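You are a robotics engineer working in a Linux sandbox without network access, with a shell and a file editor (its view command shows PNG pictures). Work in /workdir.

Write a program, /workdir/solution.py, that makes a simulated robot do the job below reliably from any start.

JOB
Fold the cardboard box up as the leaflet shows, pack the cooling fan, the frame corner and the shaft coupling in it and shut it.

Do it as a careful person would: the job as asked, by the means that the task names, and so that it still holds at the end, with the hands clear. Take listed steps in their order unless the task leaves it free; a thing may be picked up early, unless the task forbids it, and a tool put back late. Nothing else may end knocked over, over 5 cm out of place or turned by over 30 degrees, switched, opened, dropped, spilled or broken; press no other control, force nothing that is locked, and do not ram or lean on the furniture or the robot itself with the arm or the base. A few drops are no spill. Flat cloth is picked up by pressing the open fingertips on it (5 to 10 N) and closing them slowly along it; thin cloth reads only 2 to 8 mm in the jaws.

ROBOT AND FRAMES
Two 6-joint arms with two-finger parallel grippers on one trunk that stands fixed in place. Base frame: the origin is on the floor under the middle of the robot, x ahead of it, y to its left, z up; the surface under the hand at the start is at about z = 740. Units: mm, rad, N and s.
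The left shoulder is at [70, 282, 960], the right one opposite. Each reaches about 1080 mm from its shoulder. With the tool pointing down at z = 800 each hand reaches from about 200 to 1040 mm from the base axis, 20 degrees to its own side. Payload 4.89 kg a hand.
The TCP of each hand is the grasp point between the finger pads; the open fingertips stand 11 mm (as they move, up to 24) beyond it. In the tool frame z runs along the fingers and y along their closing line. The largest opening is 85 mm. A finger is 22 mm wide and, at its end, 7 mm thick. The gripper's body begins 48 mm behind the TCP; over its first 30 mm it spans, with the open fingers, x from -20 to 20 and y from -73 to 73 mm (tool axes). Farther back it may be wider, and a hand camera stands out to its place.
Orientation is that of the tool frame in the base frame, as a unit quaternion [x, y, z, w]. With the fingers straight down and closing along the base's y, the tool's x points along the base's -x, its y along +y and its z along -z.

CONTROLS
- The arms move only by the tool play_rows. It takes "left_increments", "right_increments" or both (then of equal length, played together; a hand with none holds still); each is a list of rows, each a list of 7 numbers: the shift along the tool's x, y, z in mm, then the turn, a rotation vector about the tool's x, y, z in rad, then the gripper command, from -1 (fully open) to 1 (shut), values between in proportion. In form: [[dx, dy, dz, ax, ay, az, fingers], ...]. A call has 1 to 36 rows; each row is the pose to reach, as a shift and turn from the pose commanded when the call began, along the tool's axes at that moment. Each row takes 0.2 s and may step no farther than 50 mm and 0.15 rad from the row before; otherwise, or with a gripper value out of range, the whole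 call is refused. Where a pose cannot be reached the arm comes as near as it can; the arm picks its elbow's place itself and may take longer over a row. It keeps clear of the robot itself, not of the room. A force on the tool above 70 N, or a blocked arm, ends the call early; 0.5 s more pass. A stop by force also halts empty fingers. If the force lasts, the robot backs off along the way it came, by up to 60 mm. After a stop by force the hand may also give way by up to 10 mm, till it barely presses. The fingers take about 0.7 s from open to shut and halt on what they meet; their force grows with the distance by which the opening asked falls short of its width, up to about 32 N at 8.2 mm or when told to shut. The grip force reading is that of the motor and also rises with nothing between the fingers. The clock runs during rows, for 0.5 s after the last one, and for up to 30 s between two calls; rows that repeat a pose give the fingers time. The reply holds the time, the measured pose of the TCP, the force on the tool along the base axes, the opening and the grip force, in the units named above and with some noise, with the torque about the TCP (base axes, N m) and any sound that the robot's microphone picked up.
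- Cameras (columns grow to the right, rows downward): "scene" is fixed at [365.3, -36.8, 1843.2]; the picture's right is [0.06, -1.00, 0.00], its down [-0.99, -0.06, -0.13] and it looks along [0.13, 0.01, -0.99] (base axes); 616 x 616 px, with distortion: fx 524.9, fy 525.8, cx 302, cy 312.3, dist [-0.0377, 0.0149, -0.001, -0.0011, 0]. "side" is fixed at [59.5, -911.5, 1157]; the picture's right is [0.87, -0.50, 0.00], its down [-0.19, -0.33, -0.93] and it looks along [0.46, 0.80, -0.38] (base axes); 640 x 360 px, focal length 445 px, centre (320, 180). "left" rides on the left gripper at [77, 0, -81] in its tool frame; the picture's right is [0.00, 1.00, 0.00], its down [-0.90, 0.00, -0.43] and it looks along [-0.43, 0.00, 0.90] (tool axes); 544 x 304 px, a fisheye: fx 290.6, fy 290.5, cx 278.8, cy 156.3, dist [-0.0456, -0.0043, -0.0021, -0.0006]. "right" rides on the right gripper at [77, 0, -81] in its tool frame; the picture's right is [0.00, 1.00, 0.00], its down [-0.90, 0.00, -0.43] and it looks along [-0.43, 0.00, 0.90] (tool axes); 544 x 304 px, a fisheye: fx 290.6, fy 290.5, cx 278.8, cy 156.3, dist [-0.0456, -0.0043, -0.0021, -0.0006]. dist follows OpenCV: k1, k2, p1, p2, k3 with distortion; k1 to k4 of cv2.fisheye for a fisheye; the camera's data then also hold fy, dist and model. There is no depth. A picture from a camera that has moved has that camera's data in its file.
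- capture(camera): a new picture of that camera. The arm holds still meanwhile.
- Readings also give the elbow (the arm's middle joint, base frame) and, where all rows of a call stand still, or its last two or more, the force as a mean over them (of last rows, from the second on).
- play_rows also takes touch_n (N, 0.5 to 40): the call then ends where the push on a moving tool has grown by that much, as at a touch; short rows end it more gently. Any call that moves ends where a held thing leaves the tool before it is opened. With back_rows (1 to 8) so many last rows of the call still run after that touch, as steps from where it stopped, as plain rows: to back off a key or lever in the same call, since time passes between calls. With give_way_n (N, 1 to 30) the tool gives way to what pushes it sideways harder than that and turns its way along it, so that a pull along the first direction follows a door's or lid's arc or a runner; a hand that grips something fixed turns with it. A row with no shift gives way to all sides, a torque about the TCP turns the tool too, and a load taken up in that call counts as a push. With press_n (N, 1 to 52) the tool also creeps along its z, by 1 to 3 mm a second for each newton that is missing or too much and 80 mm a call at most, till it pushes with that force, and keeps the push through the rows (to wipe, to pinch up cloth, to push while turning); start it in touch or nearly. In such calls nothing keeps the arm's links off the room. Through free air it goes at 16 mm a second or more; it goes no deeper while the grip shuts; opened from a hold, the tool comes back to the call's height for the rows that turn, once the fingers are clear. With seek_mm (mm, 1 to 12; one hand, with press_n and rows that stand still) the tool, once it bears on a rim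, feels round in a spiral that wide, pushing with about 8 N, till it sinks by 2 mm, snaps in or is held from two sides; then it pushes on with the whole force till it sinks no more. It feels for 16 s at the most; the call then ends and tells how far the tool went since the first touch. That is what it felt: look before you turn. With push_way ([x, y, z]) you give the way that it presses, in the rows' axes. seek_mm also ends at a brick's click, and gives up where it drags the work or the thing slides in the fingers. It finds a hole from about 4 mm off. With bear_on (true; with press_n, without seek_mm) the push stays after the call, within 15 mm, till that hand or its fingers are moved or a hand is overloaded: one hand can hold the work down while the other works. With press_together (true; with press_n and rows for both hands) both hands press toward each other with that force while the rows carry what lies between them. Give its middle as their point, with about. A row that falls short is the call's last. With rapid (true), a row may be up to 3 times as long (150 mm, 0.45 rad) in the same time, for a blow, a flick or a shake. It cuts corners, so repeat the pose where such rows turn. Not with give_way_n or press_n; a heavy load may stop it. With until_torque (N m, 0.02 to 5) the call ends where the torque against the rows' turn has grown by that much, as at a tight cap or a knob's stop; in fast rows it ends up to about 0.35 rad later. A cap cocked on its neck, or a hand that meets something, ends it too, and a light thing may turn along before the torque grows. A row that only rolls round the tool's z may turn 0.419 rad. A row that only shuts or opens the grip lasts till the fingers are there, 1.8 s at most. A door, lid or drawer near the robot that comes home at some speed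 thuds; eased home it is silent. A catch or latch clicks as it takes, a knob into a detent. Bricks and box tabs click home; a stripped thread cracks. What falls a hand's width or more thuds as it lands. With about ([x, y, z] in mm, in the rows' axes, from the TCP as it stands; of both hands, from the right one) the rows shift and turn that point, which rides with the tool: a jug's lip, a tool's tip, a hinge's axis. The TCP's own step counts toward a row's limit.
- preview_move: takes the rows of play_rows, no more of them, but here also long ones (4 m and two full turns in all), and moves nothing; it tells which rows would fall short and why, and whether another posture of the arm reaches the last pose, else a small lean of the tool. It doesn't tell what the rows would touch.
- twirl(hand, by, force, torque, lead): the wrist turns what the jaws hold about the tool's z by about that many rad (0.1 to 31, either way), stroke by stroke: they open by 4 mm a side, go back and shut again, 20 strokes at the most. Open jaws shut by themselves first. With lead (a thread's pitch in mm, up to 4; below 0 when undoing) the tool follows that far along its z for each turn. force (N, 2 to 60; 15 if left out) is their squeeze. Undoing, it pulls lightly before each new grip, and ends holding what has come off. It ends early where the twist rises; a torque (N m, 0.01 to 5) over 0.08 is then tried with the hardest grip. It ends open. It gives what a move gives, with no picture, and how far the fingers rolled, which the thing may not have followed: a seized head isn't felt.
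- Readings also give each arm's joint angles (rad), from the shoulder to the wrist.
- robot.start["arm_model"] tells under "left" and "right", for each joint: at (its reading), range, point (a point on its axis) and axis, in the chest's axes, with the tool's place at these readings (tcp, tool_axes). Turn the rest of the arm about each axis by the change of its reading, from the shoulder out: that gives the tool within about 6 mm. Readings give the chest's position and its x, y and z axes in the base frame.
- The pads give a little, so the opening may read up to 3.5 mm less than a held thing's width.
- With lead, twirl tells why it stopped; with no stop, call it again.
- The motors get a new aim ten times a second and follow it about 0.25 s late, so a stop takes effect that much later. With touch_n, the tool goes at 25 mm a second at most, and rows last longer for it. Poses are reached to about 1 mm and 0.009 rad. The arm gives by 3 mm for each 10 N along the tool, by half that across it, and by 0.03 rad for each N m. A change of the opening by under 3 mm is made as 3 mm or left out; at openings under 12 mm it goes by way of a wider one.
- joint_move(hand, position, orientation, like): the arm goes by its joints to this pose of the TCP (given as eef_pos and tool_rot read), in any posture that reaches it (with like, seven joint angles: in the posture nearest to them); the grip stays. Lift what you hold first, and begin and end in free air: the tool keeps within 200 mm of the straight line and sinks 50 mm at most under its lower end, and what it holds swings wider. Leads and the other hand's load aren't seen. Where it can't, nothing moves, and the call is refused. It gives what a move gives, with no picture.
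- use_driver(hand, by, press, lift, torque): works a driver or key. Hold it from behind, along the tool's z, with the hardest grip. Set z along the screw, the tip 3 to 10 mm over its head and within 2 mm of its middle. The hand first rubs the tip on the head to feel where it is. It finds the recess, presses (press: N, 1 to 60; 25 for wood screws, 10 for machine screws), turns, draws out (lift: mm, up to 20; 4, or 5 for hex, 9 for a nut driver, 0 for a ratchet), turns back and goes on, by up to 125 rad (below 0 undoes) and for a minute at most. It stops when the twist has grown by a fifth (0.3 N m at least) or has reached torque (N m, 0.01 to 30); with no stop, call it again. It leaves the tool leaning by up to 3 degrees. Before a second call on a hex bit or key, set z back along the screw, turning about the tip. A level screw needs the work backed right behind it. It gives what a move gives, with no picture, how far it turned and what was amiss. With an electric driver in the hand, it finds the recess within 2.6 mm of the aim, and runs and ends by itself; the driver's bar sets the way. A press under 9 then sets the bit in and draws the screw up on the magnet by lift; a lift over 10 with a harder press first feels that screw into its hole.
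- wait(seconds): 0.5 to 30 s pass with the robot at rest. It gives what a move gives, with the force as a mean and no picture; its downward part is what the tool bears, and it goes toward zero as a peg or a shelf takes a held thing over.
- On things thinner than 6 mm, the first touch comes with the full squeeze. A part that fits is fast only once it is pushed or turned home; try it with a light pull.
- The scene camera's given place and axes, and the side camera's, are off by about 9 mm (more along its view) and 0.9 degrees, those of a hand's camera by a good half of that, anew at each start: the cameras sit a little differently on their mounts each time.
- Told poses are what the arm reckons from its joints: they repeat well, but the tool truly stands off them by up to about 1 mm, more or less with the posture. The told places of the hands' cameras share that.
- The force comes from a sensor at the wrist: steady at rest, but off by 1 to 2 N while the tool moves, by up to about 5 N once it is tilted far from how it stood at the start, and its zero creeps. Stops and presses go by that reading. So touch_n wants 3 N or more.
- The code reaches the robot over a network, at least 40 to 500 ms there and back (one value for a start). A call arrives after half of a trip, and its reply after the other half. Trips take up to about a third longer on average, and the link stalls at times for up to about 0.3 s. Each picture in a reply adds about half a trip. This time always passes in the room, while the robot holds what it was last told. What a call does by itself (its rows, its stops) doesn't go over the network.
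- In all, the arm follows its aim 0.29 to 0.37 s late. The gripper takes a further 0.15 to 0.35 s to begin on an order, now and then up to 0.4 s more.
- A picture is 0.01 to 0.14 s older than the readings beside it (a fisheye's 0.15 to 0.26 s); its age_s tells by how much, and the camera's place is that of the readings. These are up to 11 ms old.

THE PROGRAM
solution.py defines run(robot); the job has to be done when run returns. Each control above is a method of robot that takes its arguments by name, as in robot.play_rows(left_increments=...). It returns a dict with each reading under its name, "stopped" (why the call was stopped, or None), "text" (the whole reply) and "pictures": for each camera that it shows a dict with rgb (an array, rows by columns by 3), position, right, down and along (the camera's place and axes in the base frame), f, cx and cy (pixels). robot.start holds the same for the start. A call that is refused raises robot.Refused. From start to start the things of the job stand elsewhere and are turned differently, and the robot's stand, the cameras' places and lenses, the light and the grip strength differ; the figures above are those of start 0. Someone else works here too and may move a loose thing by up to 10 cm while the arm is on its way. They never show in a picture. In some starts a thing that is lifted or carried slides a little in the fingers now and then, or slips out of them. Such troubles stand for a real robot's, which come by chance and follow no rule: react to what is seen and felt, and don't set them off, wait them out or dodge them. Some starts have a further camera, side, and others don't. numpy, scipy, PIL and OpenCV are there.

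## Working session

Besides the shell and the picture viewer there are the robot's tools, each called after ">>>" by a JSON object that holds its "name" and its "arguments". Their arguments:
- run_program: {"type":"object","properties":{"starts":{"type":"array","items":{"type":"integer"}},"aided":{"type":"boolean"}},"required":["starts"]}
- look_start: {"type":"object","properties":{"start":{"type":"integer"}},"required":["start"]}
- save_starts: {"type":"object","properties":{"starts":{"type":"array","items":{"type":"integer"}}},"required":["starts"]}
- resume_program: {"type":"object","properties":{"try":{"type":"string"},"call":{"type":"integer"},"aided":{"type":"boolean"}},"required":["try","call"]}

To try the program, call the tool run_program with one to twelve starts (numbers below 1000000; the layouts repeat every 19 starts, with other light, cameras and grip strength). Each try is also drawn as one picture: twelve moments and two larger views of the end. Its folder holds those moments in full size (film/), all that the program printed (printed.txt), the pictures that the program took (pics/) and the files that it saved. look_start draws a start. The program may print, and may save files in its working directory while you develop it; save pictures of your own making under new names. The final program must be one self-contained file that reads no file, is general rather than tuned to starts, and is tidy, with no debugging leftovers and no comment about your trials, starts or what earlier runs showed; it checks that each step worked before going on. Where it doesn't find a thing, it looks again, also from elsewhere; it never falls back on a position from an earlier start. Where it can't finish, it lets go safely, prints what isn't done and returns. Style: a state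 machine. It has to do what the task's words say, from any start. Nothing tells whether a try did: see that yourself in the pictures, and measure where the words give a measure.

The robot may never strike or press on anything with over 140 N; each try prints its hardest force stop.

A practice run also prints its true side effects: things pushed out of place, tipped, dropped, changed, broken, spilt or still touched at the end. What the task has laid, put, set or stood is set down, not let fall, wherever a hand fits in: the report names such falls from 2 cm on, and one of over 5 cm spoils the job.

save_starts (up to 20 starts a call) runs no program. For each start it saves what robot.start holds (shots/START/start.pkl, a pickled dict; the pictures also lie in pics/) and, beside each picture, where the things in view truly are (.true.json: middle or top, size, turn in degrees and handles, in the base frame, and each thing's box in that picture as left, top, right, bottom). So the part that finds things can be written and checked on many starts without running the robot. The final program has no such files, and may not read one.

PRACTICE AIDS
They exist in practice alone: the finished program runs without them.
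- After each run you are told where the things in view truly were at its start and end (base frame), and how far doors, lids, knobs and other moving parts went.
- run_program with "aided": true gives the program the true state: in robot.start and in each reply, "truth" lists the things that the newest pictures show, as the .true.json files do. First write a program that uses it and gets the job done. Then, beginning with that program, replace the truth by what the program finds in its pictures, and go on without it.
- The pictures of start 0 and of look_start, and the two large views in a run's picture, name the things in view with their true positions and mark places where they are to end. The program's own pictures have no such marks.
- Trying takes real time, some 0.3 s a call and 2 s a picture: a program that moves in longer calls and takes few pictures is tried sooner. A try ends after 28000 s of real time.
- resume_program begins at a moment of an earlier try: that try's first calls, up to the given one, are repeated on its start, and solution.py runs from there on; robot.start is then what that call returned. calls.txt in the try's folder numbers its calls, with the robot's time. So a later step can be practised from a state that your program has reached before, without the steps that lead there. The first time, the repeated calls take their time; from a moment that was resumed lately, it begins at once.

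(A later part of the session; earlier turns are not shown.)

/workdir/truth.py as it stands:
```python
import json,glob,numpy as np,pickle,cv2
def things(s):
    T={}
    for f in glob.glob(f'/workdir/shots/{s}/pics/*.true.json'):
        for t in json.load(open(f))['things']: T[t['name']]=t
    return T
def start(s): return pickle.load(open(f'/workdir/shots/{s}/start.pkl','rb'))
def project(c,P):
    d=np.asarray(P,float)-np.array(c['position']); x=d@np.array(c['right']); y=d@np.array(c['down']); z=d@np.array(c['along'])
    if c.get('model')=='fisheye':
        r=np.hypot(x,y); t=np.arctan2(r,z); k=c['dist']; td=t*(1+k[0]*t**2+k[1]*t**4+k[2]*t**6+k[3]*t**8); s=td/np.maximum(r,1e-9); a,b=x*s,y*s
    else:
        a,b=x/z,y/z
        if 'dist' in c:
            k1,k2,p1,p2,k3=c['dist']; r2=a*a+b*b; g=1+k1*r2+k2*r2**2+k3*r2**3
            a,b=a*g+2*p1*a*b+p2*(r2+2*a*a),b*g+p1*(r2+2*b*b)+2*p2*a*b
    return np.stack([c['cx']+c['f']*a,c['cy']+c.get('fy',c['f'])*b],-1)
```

View /workdir/tmp/a.png

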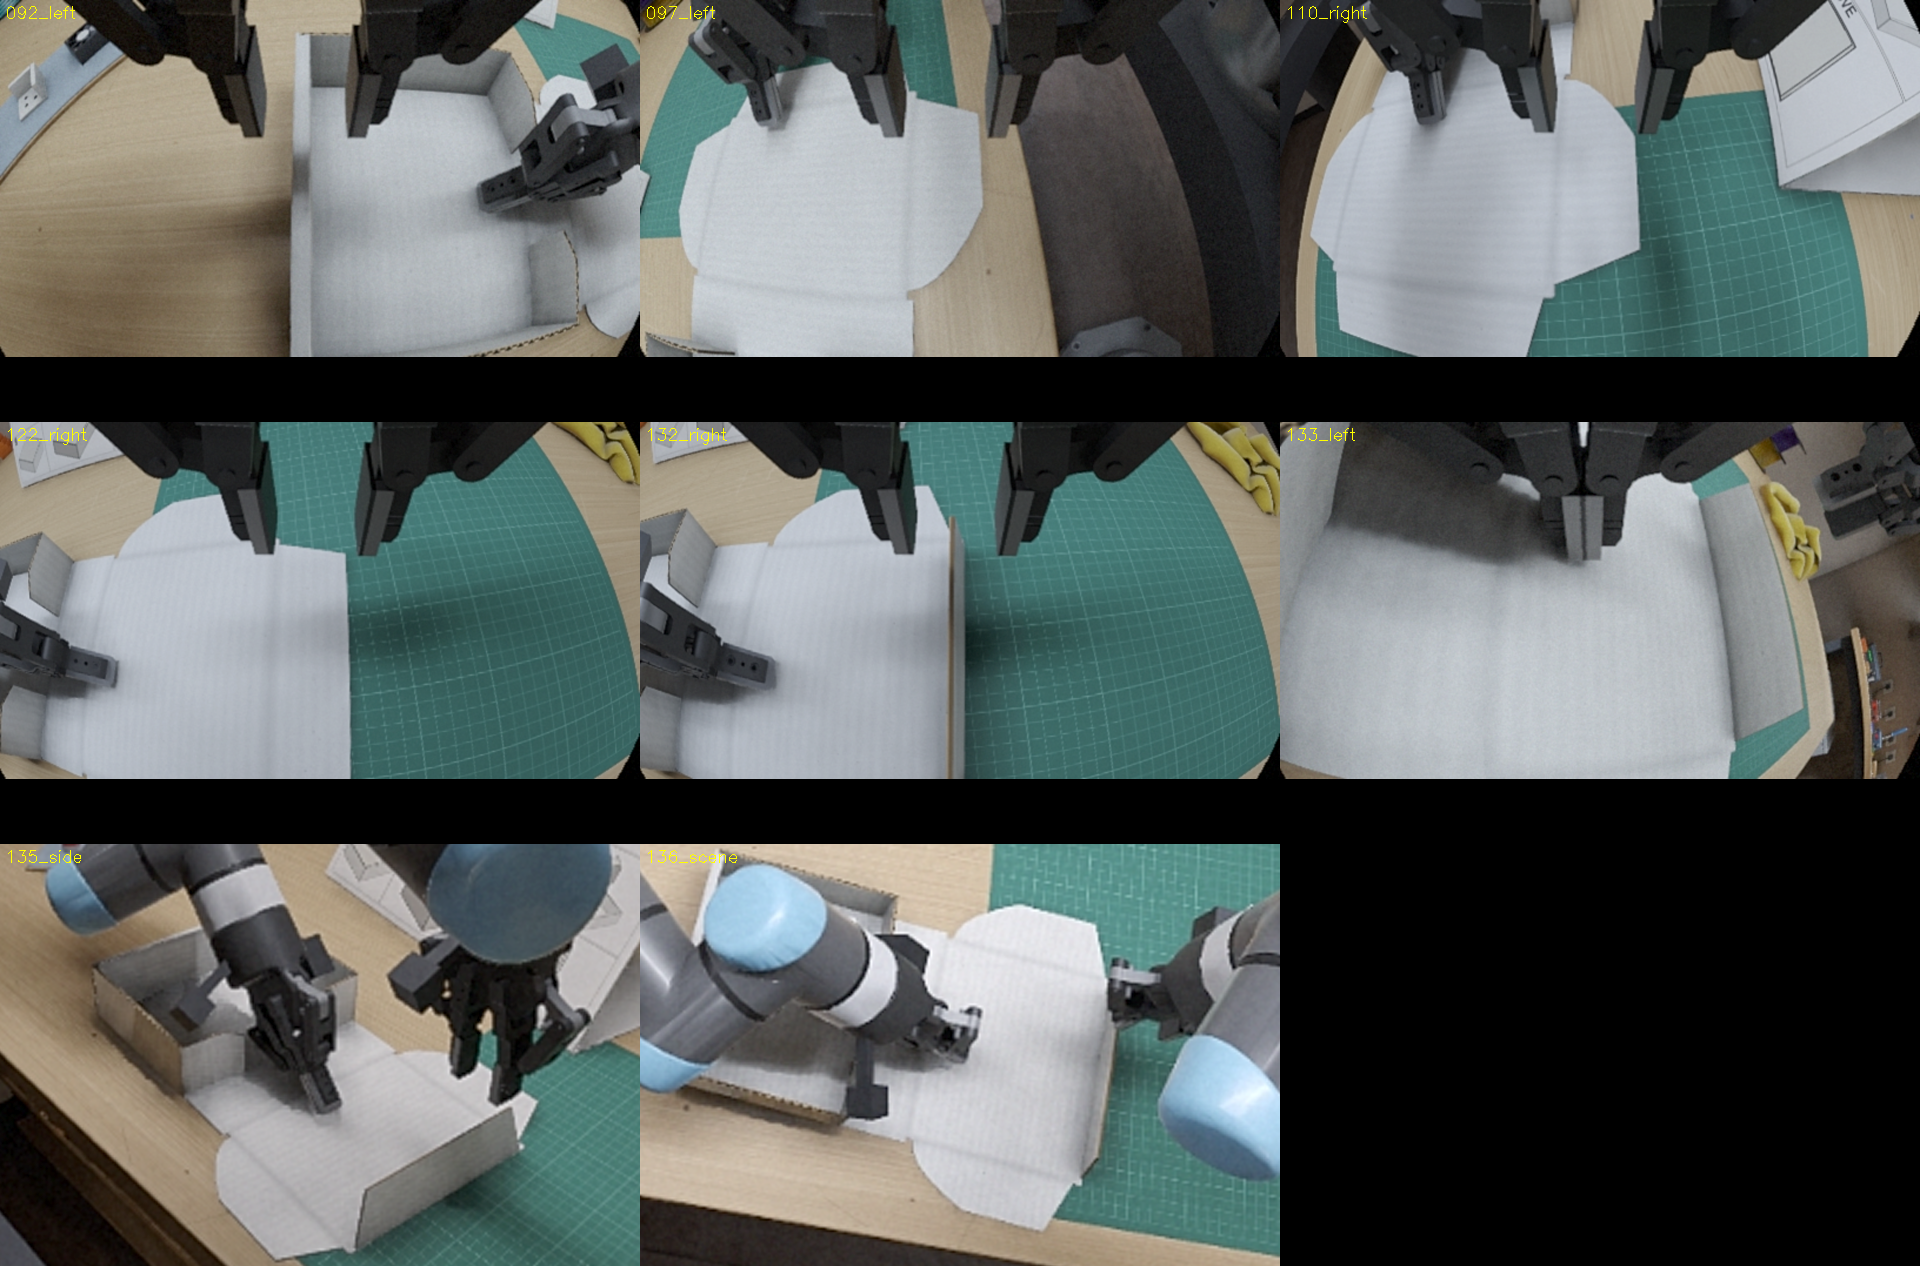

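```bash
cd /workdir; cat > ortho.py <<'E'
from truth import *
import sys
def load(f):
    c=json.load(open(f[:-4]+'.json')); c['rgb']=cv2.imread(f); return c
def ortho(c,box,xr,yr,z=3,res=.25):
    t=np.radians(box[2]); R=np.array([[np.cos(t),-np.sin(t),0],[np.sin(t),np.cos(t),0],[0,0,1]])
    xs=np.arange(xr[1],xr[0],-res); ys=np.arange(yr[1],yr[0],-res)
    X,Y=np.meshgrid(xs,ys,indexing='ij'); P=np.stack([X,Y,X*0+z],-1)@R.T+[box[0],box[1],740]
    uv=project(c,P).astype(np.float32); im=cv2.remap(c['rgb'],uv[...,0],uv[...,1],cv2.INTER_CUBIC)
    for x in range(-200,201,20):
        r=int((xr[1]-x)/res)
        if 0<=r<len(xs): im[r,::6]=(0,0,255); cv2.putText(im,str(x),(2,r-2),0,.45,(0,0,255),1)
    for y in range(-360,221,20):
        q=int((yr[1]-y)/res)
        if 0<=q<len(ys): im[::6,q]=(0,0,255); cv2.putText(im,str(y),(q+2,12),0,.45,(0,0,255),1)
    return im
if __name__=='__main__':
    a=ortho(load('runs/015_start5/pics/110_right.png'),(471,-189,-5.7),(-150,160),(-350,-120),res=.3)
    b=ortho(load('runs/015_start5/pics/097_left.png'),(471,-188,-6.1),(-150,160),(-350,-120),res=.3)
    cv2.imwrite('tmp/a.png',np.hstack([a,b]))
    ims=[cv2.resize(cv2.imread(f)[::-1,::-1][20:300,:200],None,fx=3.4,fy=3.4,interpolation=cv2.INTER_CUBIC) for f in('runs/013_start5/pics/085_right.png','runs/014_start5/pics/088_right.png','runs/014_start5/pics/093_right.png')]
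    cv2.imwrite('tmp/b.png',np.hstack(ims))
E
python3 ortho.py
```

```text
(no output)
```

View /workdir/tmp/a.png

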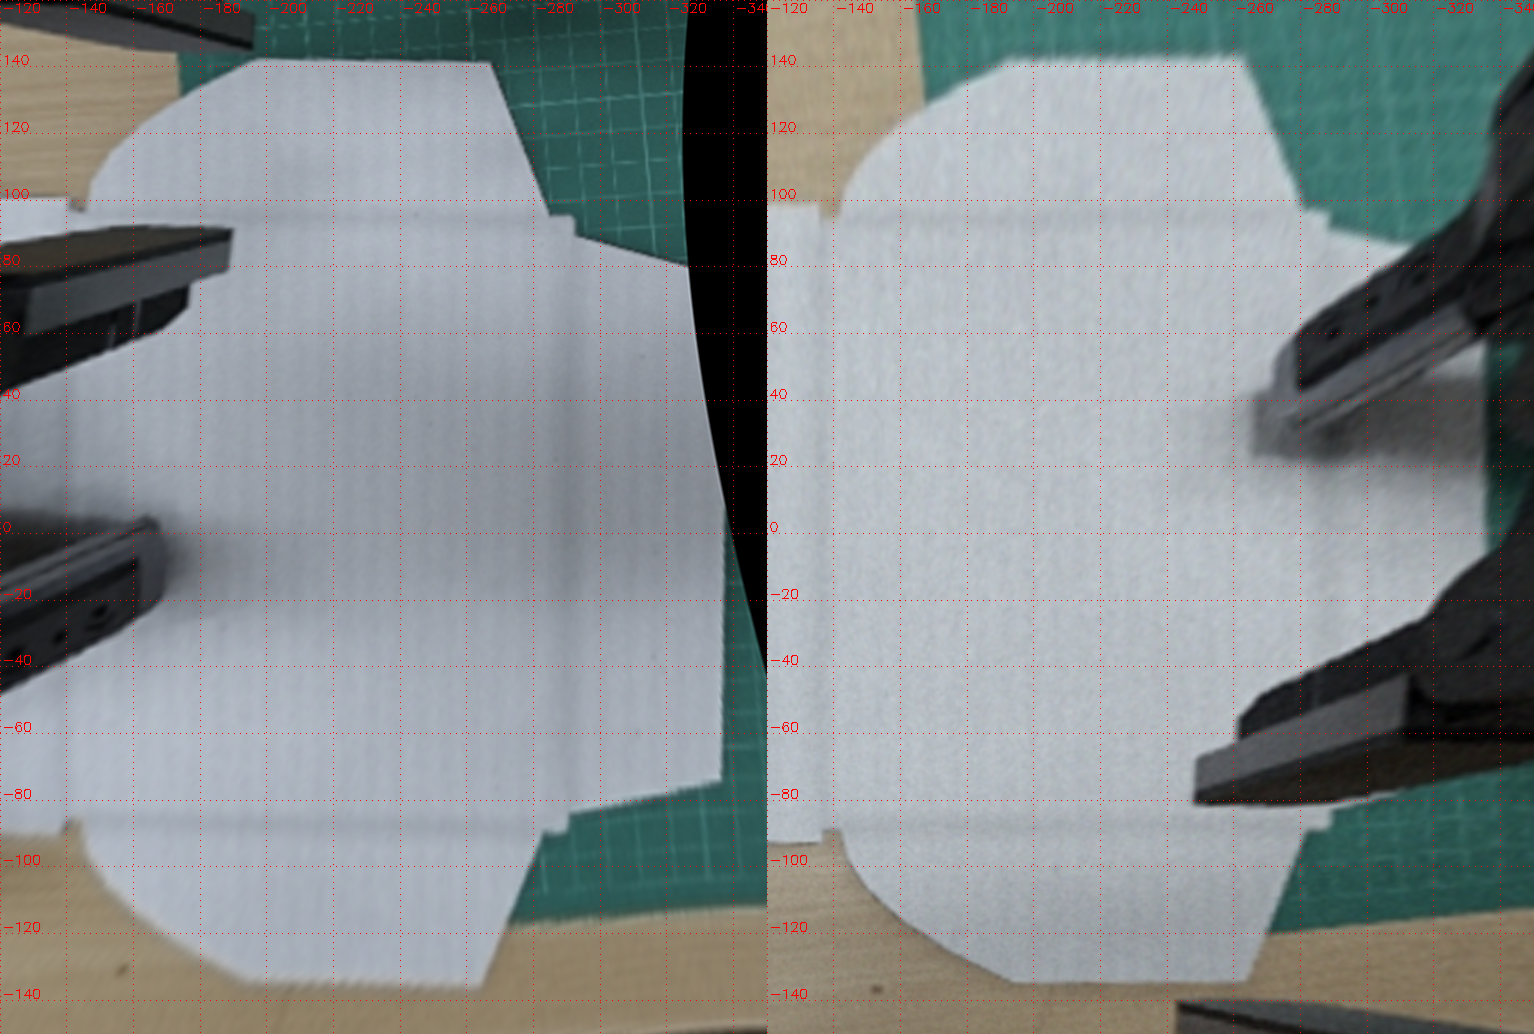

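View /workdir/tmp/b.png

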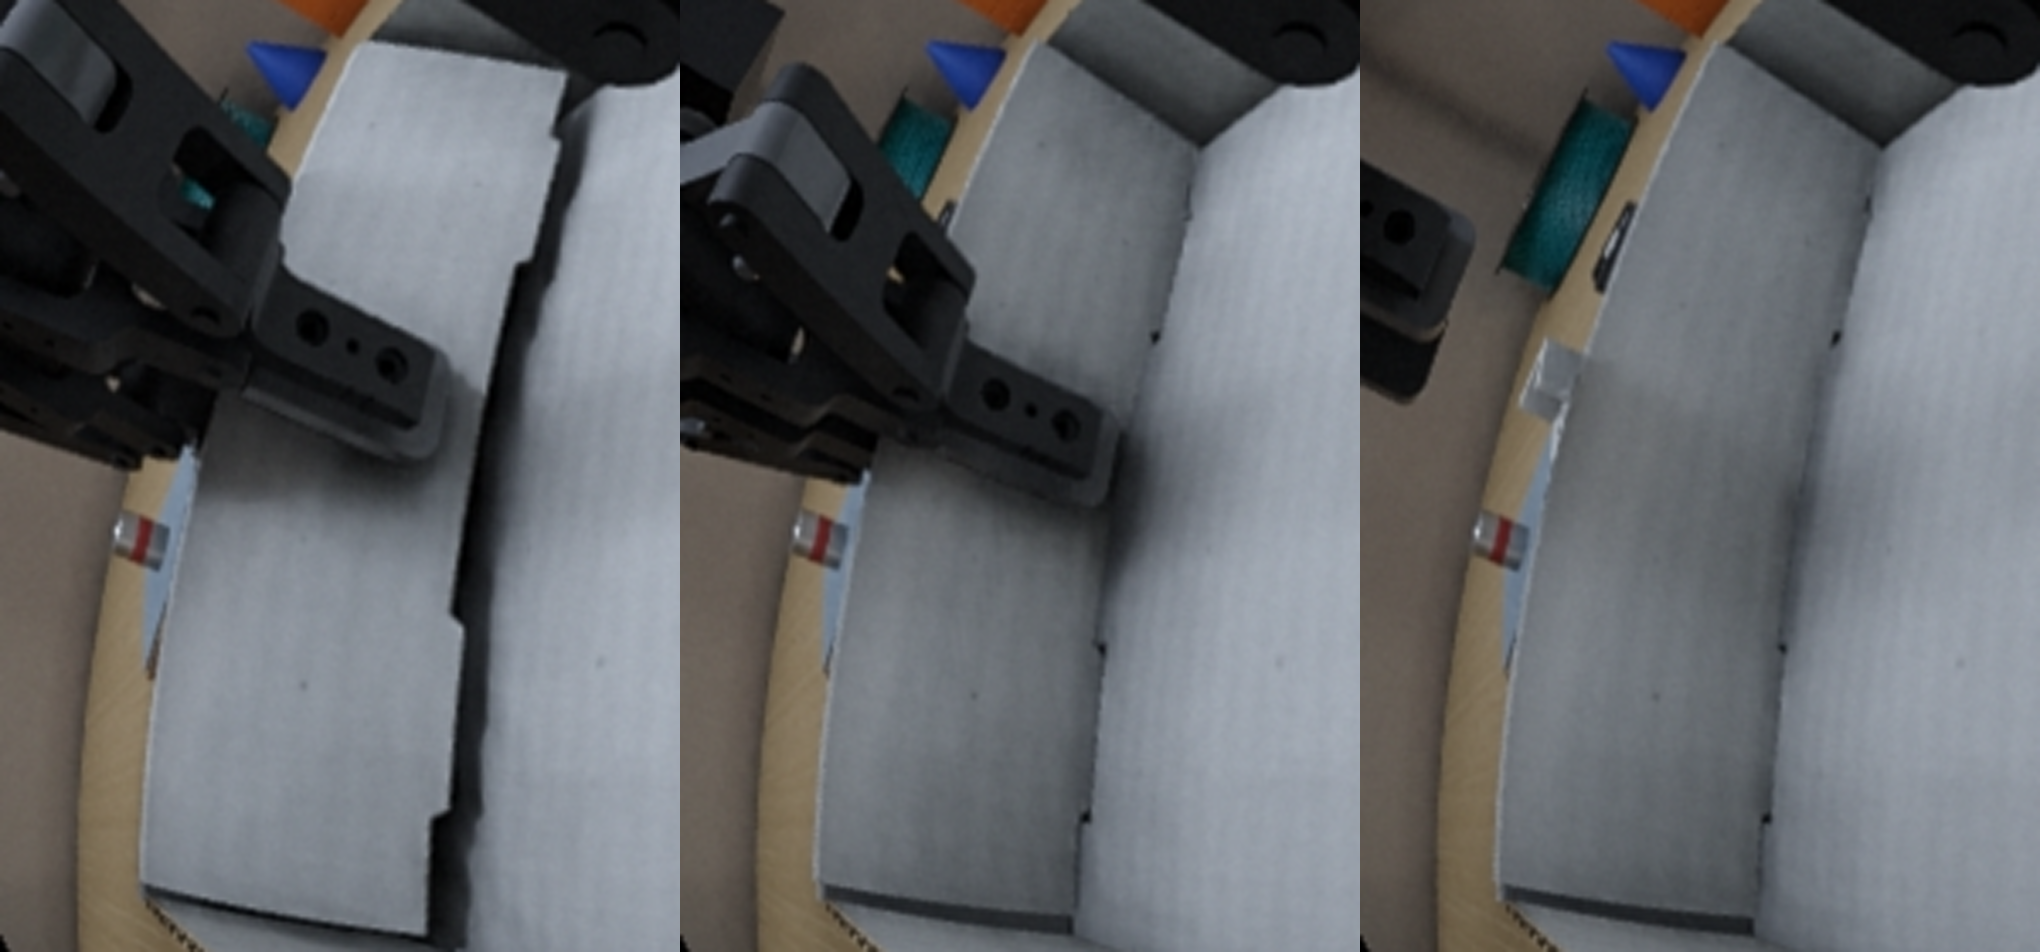

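```bash
cd /workdir; cat dev/lib.py; echo ------; cat dev/e2.py; echo ------; cat dev/e3.py; echo -----; cat dev/e4.py; cat mk.sh pr.sh mont.py; ls runs
```

```text
import numpy as np, cv2, time, re
from scipy.spatial.transform import Rotation as Rot
np.set_printoptions(precision=1,suppress=True,linewidth=200)
H=('left','right')
_log=open('log.txt','w',buffering=1)
def print(*a):
    _log.write(' '.join(str(x) for x in a)+'\n')
def unit(v):
    v=np.asarray(v,float); return v/np.linalg.norm(v)
def rot(ax,deg):
    if isinstance(ax,str): ax=np.eye(3)['xyz'.index(ax)]
    return Rot.from_rotvec(unit(ax)*np.radians(deg)).as_matrix()
DOWN=np.diag([-1.,1.,-1.])
def tipz(w):
    # fingertip reach beyond the TCP for opening w
    y=36.8-(85-w)/2
    return 11+np.sqrt(57.4**2-y*y)-np.sqrt(57.4**2-36.8**2)
def gcmd(w): return float(np.clip(1-2*w/85,-1,1))
class Arms:
    def __init__(s,robot):
        s.robot=robot; s.last=robot.start; s.p={}; s.R={}; s.w={}
        for h in H:
            s.sync(h); s.w[h]=s.last[h+'_width']
            if s.w[h]<2: s.w[h]=0
            if s.w[h]>83: s.w[h]=85
        s.calls=0; s.seen={}; s.B=np.eye(3); s.o=np.zeros(3); s.T={}
        s.upd(s.last)
    def upd(s,r):
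        for t in r.get('truth') or []: s.T[t['name'].replace('cardboard box ','')]=t
    def setbox(s,x,y,th):
        s.o=np.array([x,y,740.]); s.B=rot('z',th)
    def sync(s,h):
        s.p[h]=np.array(s.last[h+'_eef_pos']); s.R[h]=Rot.from_quat(s.last[h+'_tool_rot']).as_matrix()
    def tip(s,h,meas=False):
        if meas:
            p=np.array(s.last[h+'_eef_pos']); R=Rot.from_quat(s.last[h+'_tool_rot']).as_matrix()
        else: p,R=s.p[h],s.R[h]
        return s.B.T@(p+R[:,2]*tipz(s.w[h])-s.o)
    def ori(s,h): return s.B.T@s.R[h]
    def force(s,h): return s.B.T@np.array(s.last[h+'_contact_force'])
    def expand(s,h,wps,step):
        # wps: (tip, R, w[, n]) in box frame -> list of base TCP poses
        out=[]; t0=s.tip(h); R0=s.ori(h); w0=s.w[h]
        for wp in wps:
            wp=list(wp)+[None]*(4-len(wp))
            t1=t0 if wp[0] is None else np.array(wp[0],float); R1=R0 if wp[1] is None else wp[1]; w1=w0 if wp[2] is None else wp[2]
            a=Rot.from_matrix(R0.T@R1).as_rotvec()
            n=max(wp[3] or 1,int(np.ceil(max(np.linalg.norm(t1-t0)/step,np.linalg.norm(a)/.13))))
            for k in range(1,n+1):
                R=s.B@R0@Rot.from_rotvec(a*k/n).as_matrix(); w=w0+(w1-w0)*k/n
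                out.append((s.o+s.B@(t0+(t1-t0)*k/n)-R[:,2]*tipz(w),R,w1))
            t0,R0,w0=t1,R1,w1
        return out
    def play(s,left=None,right=None,step=35,**kw):
        P={h:s.expand(h,w,step) for h,w in(('left',left),('right',right)) if w}
        n=max(len(v) for v in P.values())
        for h in P: P[h]+= [P[h][-1]]*(n-len(P[h]))
        i=0
        while i<n:
            args={}
            for h in P:
                args[h+'_increments']=[[float(x) for x in(*(s.R[h].T@(p-s.p[h])),*Rot.from_matrix(s.R[h].T@R).as_rotvec(),gcmd(w))] for p,R,w in P[h][i:i+36]]
            r=s.robot.play_rows(**args,**kw); s.last=r; s.upd(r); s.calls+=1
            m=re.search(r'stopped in row (\d+)',r['text']); k=int(m.group(1)) if m else min(36,n-i)
            for h in P:
                s.p[h],s.R[h],s.w[h]=P[h][i+k-1]
                if r['stopped'] or 'press_n' in kw or 'give_way_n' in kw or 'out of reach' in r['text']: s.sync(h)
            extra=[l for l in r['text'].split('\n') if not l.startswith(('left_','right_','chest','time_s','left joints','right joints','stops so far'))]
            if extra: print('   >>',' | '.join(extra).replace('the force on the tool changed by as much as was asked; the commanded pose now lies on the row\'s line, as far along as the tool got','touch'))
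            if r['stopped'] and 'held thing left' in r['text']: i+=max(k-1,1); continue
            if r['stopped']: break
            i+=36
        return r
    def go(s,h,tip=None,R=None,w=None,n=None,**kw):
        return s.play(**{h:[(tip,R,w,n)]},**kw)
    def cap(s,*cams):
        for c in cams:
            r=s.robot.capture(camera=c); s.upd(r); s.calls+=1
        return r
    def show(s,msg='',parts=None):
        T={t['name'].replace('cardboard box ',''):t for t in s.last.get('truth') or []}
        a={n:t['now'] for n,t in T.items() if 'now' in t and abs(t['now']-s.seen.get(n,0))>0.7}; s.seen.update(a)
        b=T.get('cardboard box')
        print(f"#{s.calls} {s.last['time_s']:.0f}s {msg}",*[f"{h[0].upper()} {s.tip(h,True)} F{s.force(h)} w{s.last[h+'_width']:.0f}" for h in H],a,(b['centre'],b['yaw'],b['tilt']) if b else '')
def cs(a): return np.cos(np.radians(a)),np.sin(np.radians(a))
ZZ=np.array([0,0,1.])
def hold(A,h,n=35):
    pw=[float(x) for x in A.R[h].T@np.array([0,0,-1.])]
    return A.go(h,None,n=10,press_n=n,bear_on=True,push_way=pw)
def lean(u,deg):
    # body of the tool displaced towards u
    return rot(np.cross(ZZ,u),deg)
STILL=(None,None,None,3)
def way(A,h,v): return [float(x) for x in A.ori(h).T@unit(v)]

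def truthbox(A):
    """box pose from the aid"""
    b=A.T['cardboard box']; c=np.array(b['centre'][:2]); th=(b['yaw'])%360-180
    return c[0],c[1],th
XX=np.array([1.,0,0]); YY=np.array([0,1.,0])
CROSS={'left':rot('z',-90)@DOWN,'right':rot('z',90)@DOWN}
SIDE={'left':1,'right':-1}
def holdR(h,deg=35): return lean(YY*SIDE[h],deg)@DOWN
def press(A,h,n=45,rows=6):
    return A.go(h,None,n=rows,press_n=n,bear_on=True,push_way=way(A,h,-ZZ))
class Panel:
    """hinge at u*d, length L, pushed by the pad of the outer finger"""
    def __init__(s,A,h,name,u,d,L,off,R,W=30):
        s.A=A; s.h=h; s.u=np.array(u,float); s.d=d; s.L=L; s.off=np.array(off,float); s.R=R; s.W=W; s.name=name
    def pose(s,x,z,phi=0):
        R=lean(s.u,phi); return (s.u*(s.d+x)+s.off+[0,0,z]-R@s.u*s.W/2,R@s.R,s.W)
    def pad(s):
        y=s.A.ori(s.h)[:,1]; p=s.A.tip(s.h,True)+y*s.W/2*np.sign(y@s.u)
        return p@s.u-s.d,p[2]
    def play(s,wp,**kw): return s.A.play(**{s.h:wp},**kw)
    def crease(s,amax=32,N=16,R=None):
        A=s.A; L=s.L; R=R or L
        s.play([s.pose(L+7,40,8),s.pose(L+7,7,8)+(3,)])
        s.play([s.pose(L+7,-3,8)],touch_n=3,step=2); s.zt=zt=s.pad()[1]
        s.play([s.pose(L+4,zt,8),STILL],press_n=N,push_way=way(A,s.h,-s.u)); A.show('pre')
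        x0,z0=s.pad(); d=.33*N; r=R-d
        s.edge=x0+d
        s.play([s.pose(x0-r+r*cs(a)[0],z0+r*cs(a)[1],8) for a in np.linspace(0,amax,7)[1:]]); A.show(f'lifted edge {s.edge:.1f}')
        x,z=s.pad()
        s.play([s.pose(x+d+6,z,8),s.pose(L+8,z*.6,14),s.pose(L+8,zt+6,20),s.pose(L+8,zt+2.5,20),STILL]); A.show('back')
    def at(s,a,r):
        c,sn=cs(a)
        if a<=90:
            phi=np.interp(a,[30,90],[20,0])
            return s.pose((s.L-np.interp(a,[0,30,60,90],[3,3,6,0]))*c+1.5*sn,1.5+s.L*sn-np.interp(a,[10,30,60,90],[7,7,11,s.L-r]),phi)
        return s.pose(r*c+1.5*sn,1.5+r*sn-1.5*c)
    def fold(s,b,r=44,dwell=10):
        A=s.A
        s.play([s.pose(s.L-3,s.zt+2,20)+(2,)]+[s.at(a,r) for a in (15,22,30,40,50,60,70,80,90)]+[STILL]); A.show('at 90')
        s.play([s.at(a,r) for a in np.linspace(90,b,7)[1:]]+[(None,None,None,dwell)]); A.show(f'at {b}')
        s.play([s.at(a,r) for a in np.linspace(b,90,5)[1:]]+[s.pose(15,r+2),s.pose(15,90)]); A.show('off')
def ear(A,h,sx,sy,top=158,dwell=5):
    r=45; z=41
    def pose(e,w,z=z):
        c,sn=cs(e)
        return (np.array([sx*(96.5-r*sn),sy*(78.2+r*c),z]),rot('z',sx*sy*(e-90))@DOWN,w)
    A.play(**{h:[pose(-22,45,90),pose(-22,45)+(3,),pose(-22,0)+(1,),STILL]},step=40); A.show('gripped')
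    A.play(**{h:[pose(e,0) for e in np.linspace(-22,top,26)[1:]]+[(None,None,None,dwell)]}); A.show('turned')
    A.play(**{h:[pose(e,0) for e in np.linspace(top,90,11)[1:]]+[pose(90,25)+(1,),STILL,pose(90,25,90)+(2,)]}); A.show('off')
def front_up(A,h='left'):
    P=Panel(A,h,'inner wall',YY,140,58,[0,0,0],DOWN)
    P.crease(amax=42,N=13,R=64)
    def at(y,z,phi): return P.pose(y-140,z,phi)
    path=[(194,11,20),(191,22,20),(184,35,20),(170,50,20),(151,69,14),(130,85,7),(107,95,0),(82,98,0)]
    P.play([at(195.5,P.zt+2,20)+(2,)]+[at(*p) for p in path[:3]]+[STILL]); A.show('chain 1')
    P.play([at(*p) for p in path[3:]]+[STILL]); A.show('chain up')
    P.play([at(62,94,0),at(48,82,0),at(42,68,0),STILL]); A.show('chain over')
    P.play([at(48,82,0),at(62,94,0),at(82,102,0),at(105,108,0),at(120,125,0),STILL]); A.show('released')
def front_down(A,h='left'):
    def at(y,z,phi,w):
        R=lean(YY,phi); return (np.array([0,y,z])+R@YY*w/2,R@DOWN,w)
    A.play(**{h:[at(150,125,20,60),at(148,82,20,60)+(3,),at(120,85,20,60),at(92,85,20,60),at(68,78,20,60),STILL]}); A.show('peg 1')
    A.play(**{h:[at(58,72,20,60),at(52,64,20,60),STILL]}); A.show('peg 2')
    A.play(**{h:[at(50,58,14,34)+(4,),STILL]}); A.show('peg 3')
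    A.play(**{h:[at(52,40,5,33)+(3,),at(52,18,0,32)+(4,),STILL]}); A.show('peg 4')
    A.cap('left','right')
    A.play(**{h:[([0,78.2,16],DOWN,18,3),STILL]}); A.show('peg 5')
    A.play(**{h:[([0,78.2,14],DOWN,0,3),STILL]}); A.show('peg 6')
    A.play(**{h:[([0,78.2,14],DOWN,40,3),STILL]}); A.show('open')
    A.cap('left','right')
def swap(A,holder,point,R,worker,wps,n=45):
    """worker leaves its hold and goes along wps, holder comes to press at point"""
    point=np.array(point,float); t=A.tip(worker)
    A.play(**{worker:[(t+ZZ*25,None,None,2),(np.array([t[0],t[1]+20*SIDE[worker],100]),None,None,2)]+wps+[(None,None,None,2)],
      holder:[(np.r_[A.tip(holder)[:2],100],None,None,2),(np.r_[point[:2],100]+YY*40*SIDE[holder],R,0,8),(point+ZZ*30,R,0,3),(point+ZZ*10,R,0,2),(None,None,None,2)]},step=45)
    A.sync(worker); A.sync(holder)
    press(A,holder,n); A.show('held')
------
def run(robot):
    A=Arms(robot); A.setbox(472.5,-186.2,-6.5)
    near=Panel(A,'left','right side',-XX,96.5,55.5,YY*20,CROSS['left'])
    far=Panel(A,'right','left side',XX,96.5,55.5,-YY*20,CROSS['right'])
    A.play(right=[([0,-60,200],DOWN,0),([0,-50,30],holdR('right'),0),([0,-50,10],None,0,2)],left=[([-100,150,200],CROSS['left'],30),near.pose(62,110,8)],step=45)
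    press(A,'right'); A.show('held')
    near.crease(); near.fold(165)
    A.setbox(*truthbox(A))
    A.play(left=[([-60,80,100],holdR('left',15)@rot('z',45),0),([0,50,90],holdR('left'),0),([0,50,10],None,0,3)],right=[([0,-50,40],None,0),([60,-80,100],holdR('right',20),30),far.pose(62,100,8)],step=40)
    press(A,'left'); A.show('held')
    far.crease(); far.fold(165)
    A.go('left',[0,50,8]); press(A,'left',20)
    A.cap('scene'); A.setbox(*truthbox(A)); A.show('sides done')
    ear(A,'right',1,-1); ear(A,'right',-1,-1)
    A.cap('side')
    A.play(right=[([-30,-80,100],holdR('right',15),0),([0,-45,90],holdR('right'),0),([0,-45,10],None,0,3)],left=[([0,50,40],None,0),([30,100,100],holdR('left',20),45),([100,110,100],CROSS['left'],45)],step=40)
    press(A,'right',20); A.setbox(*truthbox(A)); A.show('held')
    ear(A,'left',1,1); ear(A,'left',-1,1)
    A.play(left=[([0,200,100],DOWN,30)])
    A.cap('scene','side','left'); A.show('end')
------
def run(robot):
    A=Arms(robot); A.setbox(470.3,-186,-6.3)
    press(A,'right',40); A.show('held')
    front_up(A); A.cap('left','right','side')
    front_down(A)
-----
def run(robot):
    A=Arms(robot); A.setbox(470.8,-186.8,-6.3); h='left'
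    A.w[h]=32; A.w['right']=0; A.p[h]=A.o+A.B@np.array([0,68,18.])+ZZ*tipz(32); A.R[h]=A.B@DOWN
    A.play(**{h:[([0,66,6],DOWN,34,3),([0,71,7],DOWN,0,1),([0,78,13],DOWN,0,7),STILL]}); A.show('pinch')
    A.play(**{h:[([0,78,6],DOWN,0,4),STILL]}); A.show('down')
    A.play(**{h:[([0,78.2,8],DOWN,30,3),STILL]}); A.show('open')
    A.play(**{h:[([0,78.2,100],DOWN,30,3),STILL]}); A.show('up'); A.sync(h)
    A.cap('left')
    A.setbox(*truthbox(A))
    near=Panel(A,'left','',-XX,92,42,-YY*230,CROSS['left'])
    far=Panel(A,'right','',XX,92,42,-YY*230,CROSS['right'])
    flap=Panel(A,'right','',-YY,289.8,46,XX*35,DOWN)
    A.play(right=[([0,-50,30],None,0,2),([0,-70,100],None,0,2),([30,-270,60],None,0),([30,-270,22],None,0,2),STILL],left=[STILL,STILL,([-120,-100,110],CROSS['left'],30),near.pose(50,90,8)],step=45); A.sync('right')
    A.go('right',[30,-270,9],n=2); press(A,'right'); A.cap('left'); A.show('held')
    near.crease(amax=36); near.fold(176,r=33)
    swap(A,'left',[-8,-170,3],holdR('left',42),'right',[([80,-290,100],holdR('right',15)@rot('z',-45),30),far.pose(50,90,8)])
    A.cap('right'); A.setbox(*truthbox(A))
    far.crease(amax=36); far.fold(176,r=33)
    A.play(right=[([50,-300,90],DOWN,30),flap.pose(54,90,8)])
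    A.cap('right')
    flap.crease(amax=35); flap.fold(176,r=37)
    A.cap('right','left','side','scene'); A.show('end')
#!/bin/bash
cat /workdir/dev/lib.py "$@" > /workdir/solution.py
#!/bin/bash
d=$(ls -d /workdir/runs/* | tail -${1:-1} | head -1); cat $d/log.txt; tail -5 $d/printed.txt
#!/usr/bin/env python3
import sys,glob,cv2,numpy as np,os,json
# usage: mont.py run(or -1) pattern [cols] [scale] [from] [to]
runs=sorted(glob.glob('/workdir/runs/*'))
a=sys.argv
run=runs[int(a[1])] if a[1].startswith('-') else [r for r in runs if os.path.basename(r).startswith(a[1])][0]
pats=a[2].split(','); cols=int(a[3]) if len(a)>3 else 3; W=int(a[4]) if len(a)>4 else 640
fs=sorted(f for p in pats for f in glob.glob(f'{run}/pics/*{p}*.png') if not os.path.basename(f).startswith('000'))
fs=fs[int(a[5]) if len(a)>5 else 0:int(a[6]) if len(a)>6 else None]
ims=[]
for f in fs:
    im=cv2.imread(f)
    if 'scene' in f or 'side' in f:
        c=json.load(open(f[:-4]+'.json'))
        try: ctr=np.array([t for t in json.load(open(f'/workdir/shots/{int(run.split("start")[1].split("_")[0])%19}/pics/000_scene.true.json'))['things'] if t['name']=='cardboard box'][0]['centre'])
        except Exception as e: ctr=np.array([440,-190,740.])
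        if os.environ.get('CTR'): ctr=np.array(eval(os.environ['CTR']),float)
        d=ctr+[0,0,40]-np.array(c['position']); z=d@c['along']; u=c['cx']+c['f']*(d@c['right'])/z; v=c['cy']+c['f']*(d@c['down'])/z
        hw=c['f']*float(os.environ.get('HW',270))/z; s=W/(2*hw)
        im=cv2.warpAffine(im,np.array([[s,0,W/2-s*u],[0,s,W*.33-s*v]]),(W,int(W*.66)),flags=cv2.INTER_CUBIC)
    else:
        im=cv2.resize(im[::-1,::-1],(W,int(W*304/544)),interpolation=cv2.INTER_CUBIC); im=np.vstack([im,np.zeros((int(W*.66)-im.shape[0],W,3),np.uint8)])
    im=np.clip((im/255.)**.8*255,0,255).astype(np.uint8)
    cv2.putText(im,os.path.basename(f)[:-4],(5,18),0,.55,(0,255,255),1); ims.append(im)
while len(ims)%cols: ims.append(ims[0]*0)
cv2.imwrite('/workdir/tmp/a.png',np.vstack([np.hstack(ims[i:i+cols]) for i in range(0,len(ims),cols)]))
print(run,len(fs))
002_start0
003_start0
004_start0
005_start0
006_start0
007_start5
008_start5
009_start5
010_start5
011_start18
011_start5
012_start5
013_start5
014_start5
015_start5
```

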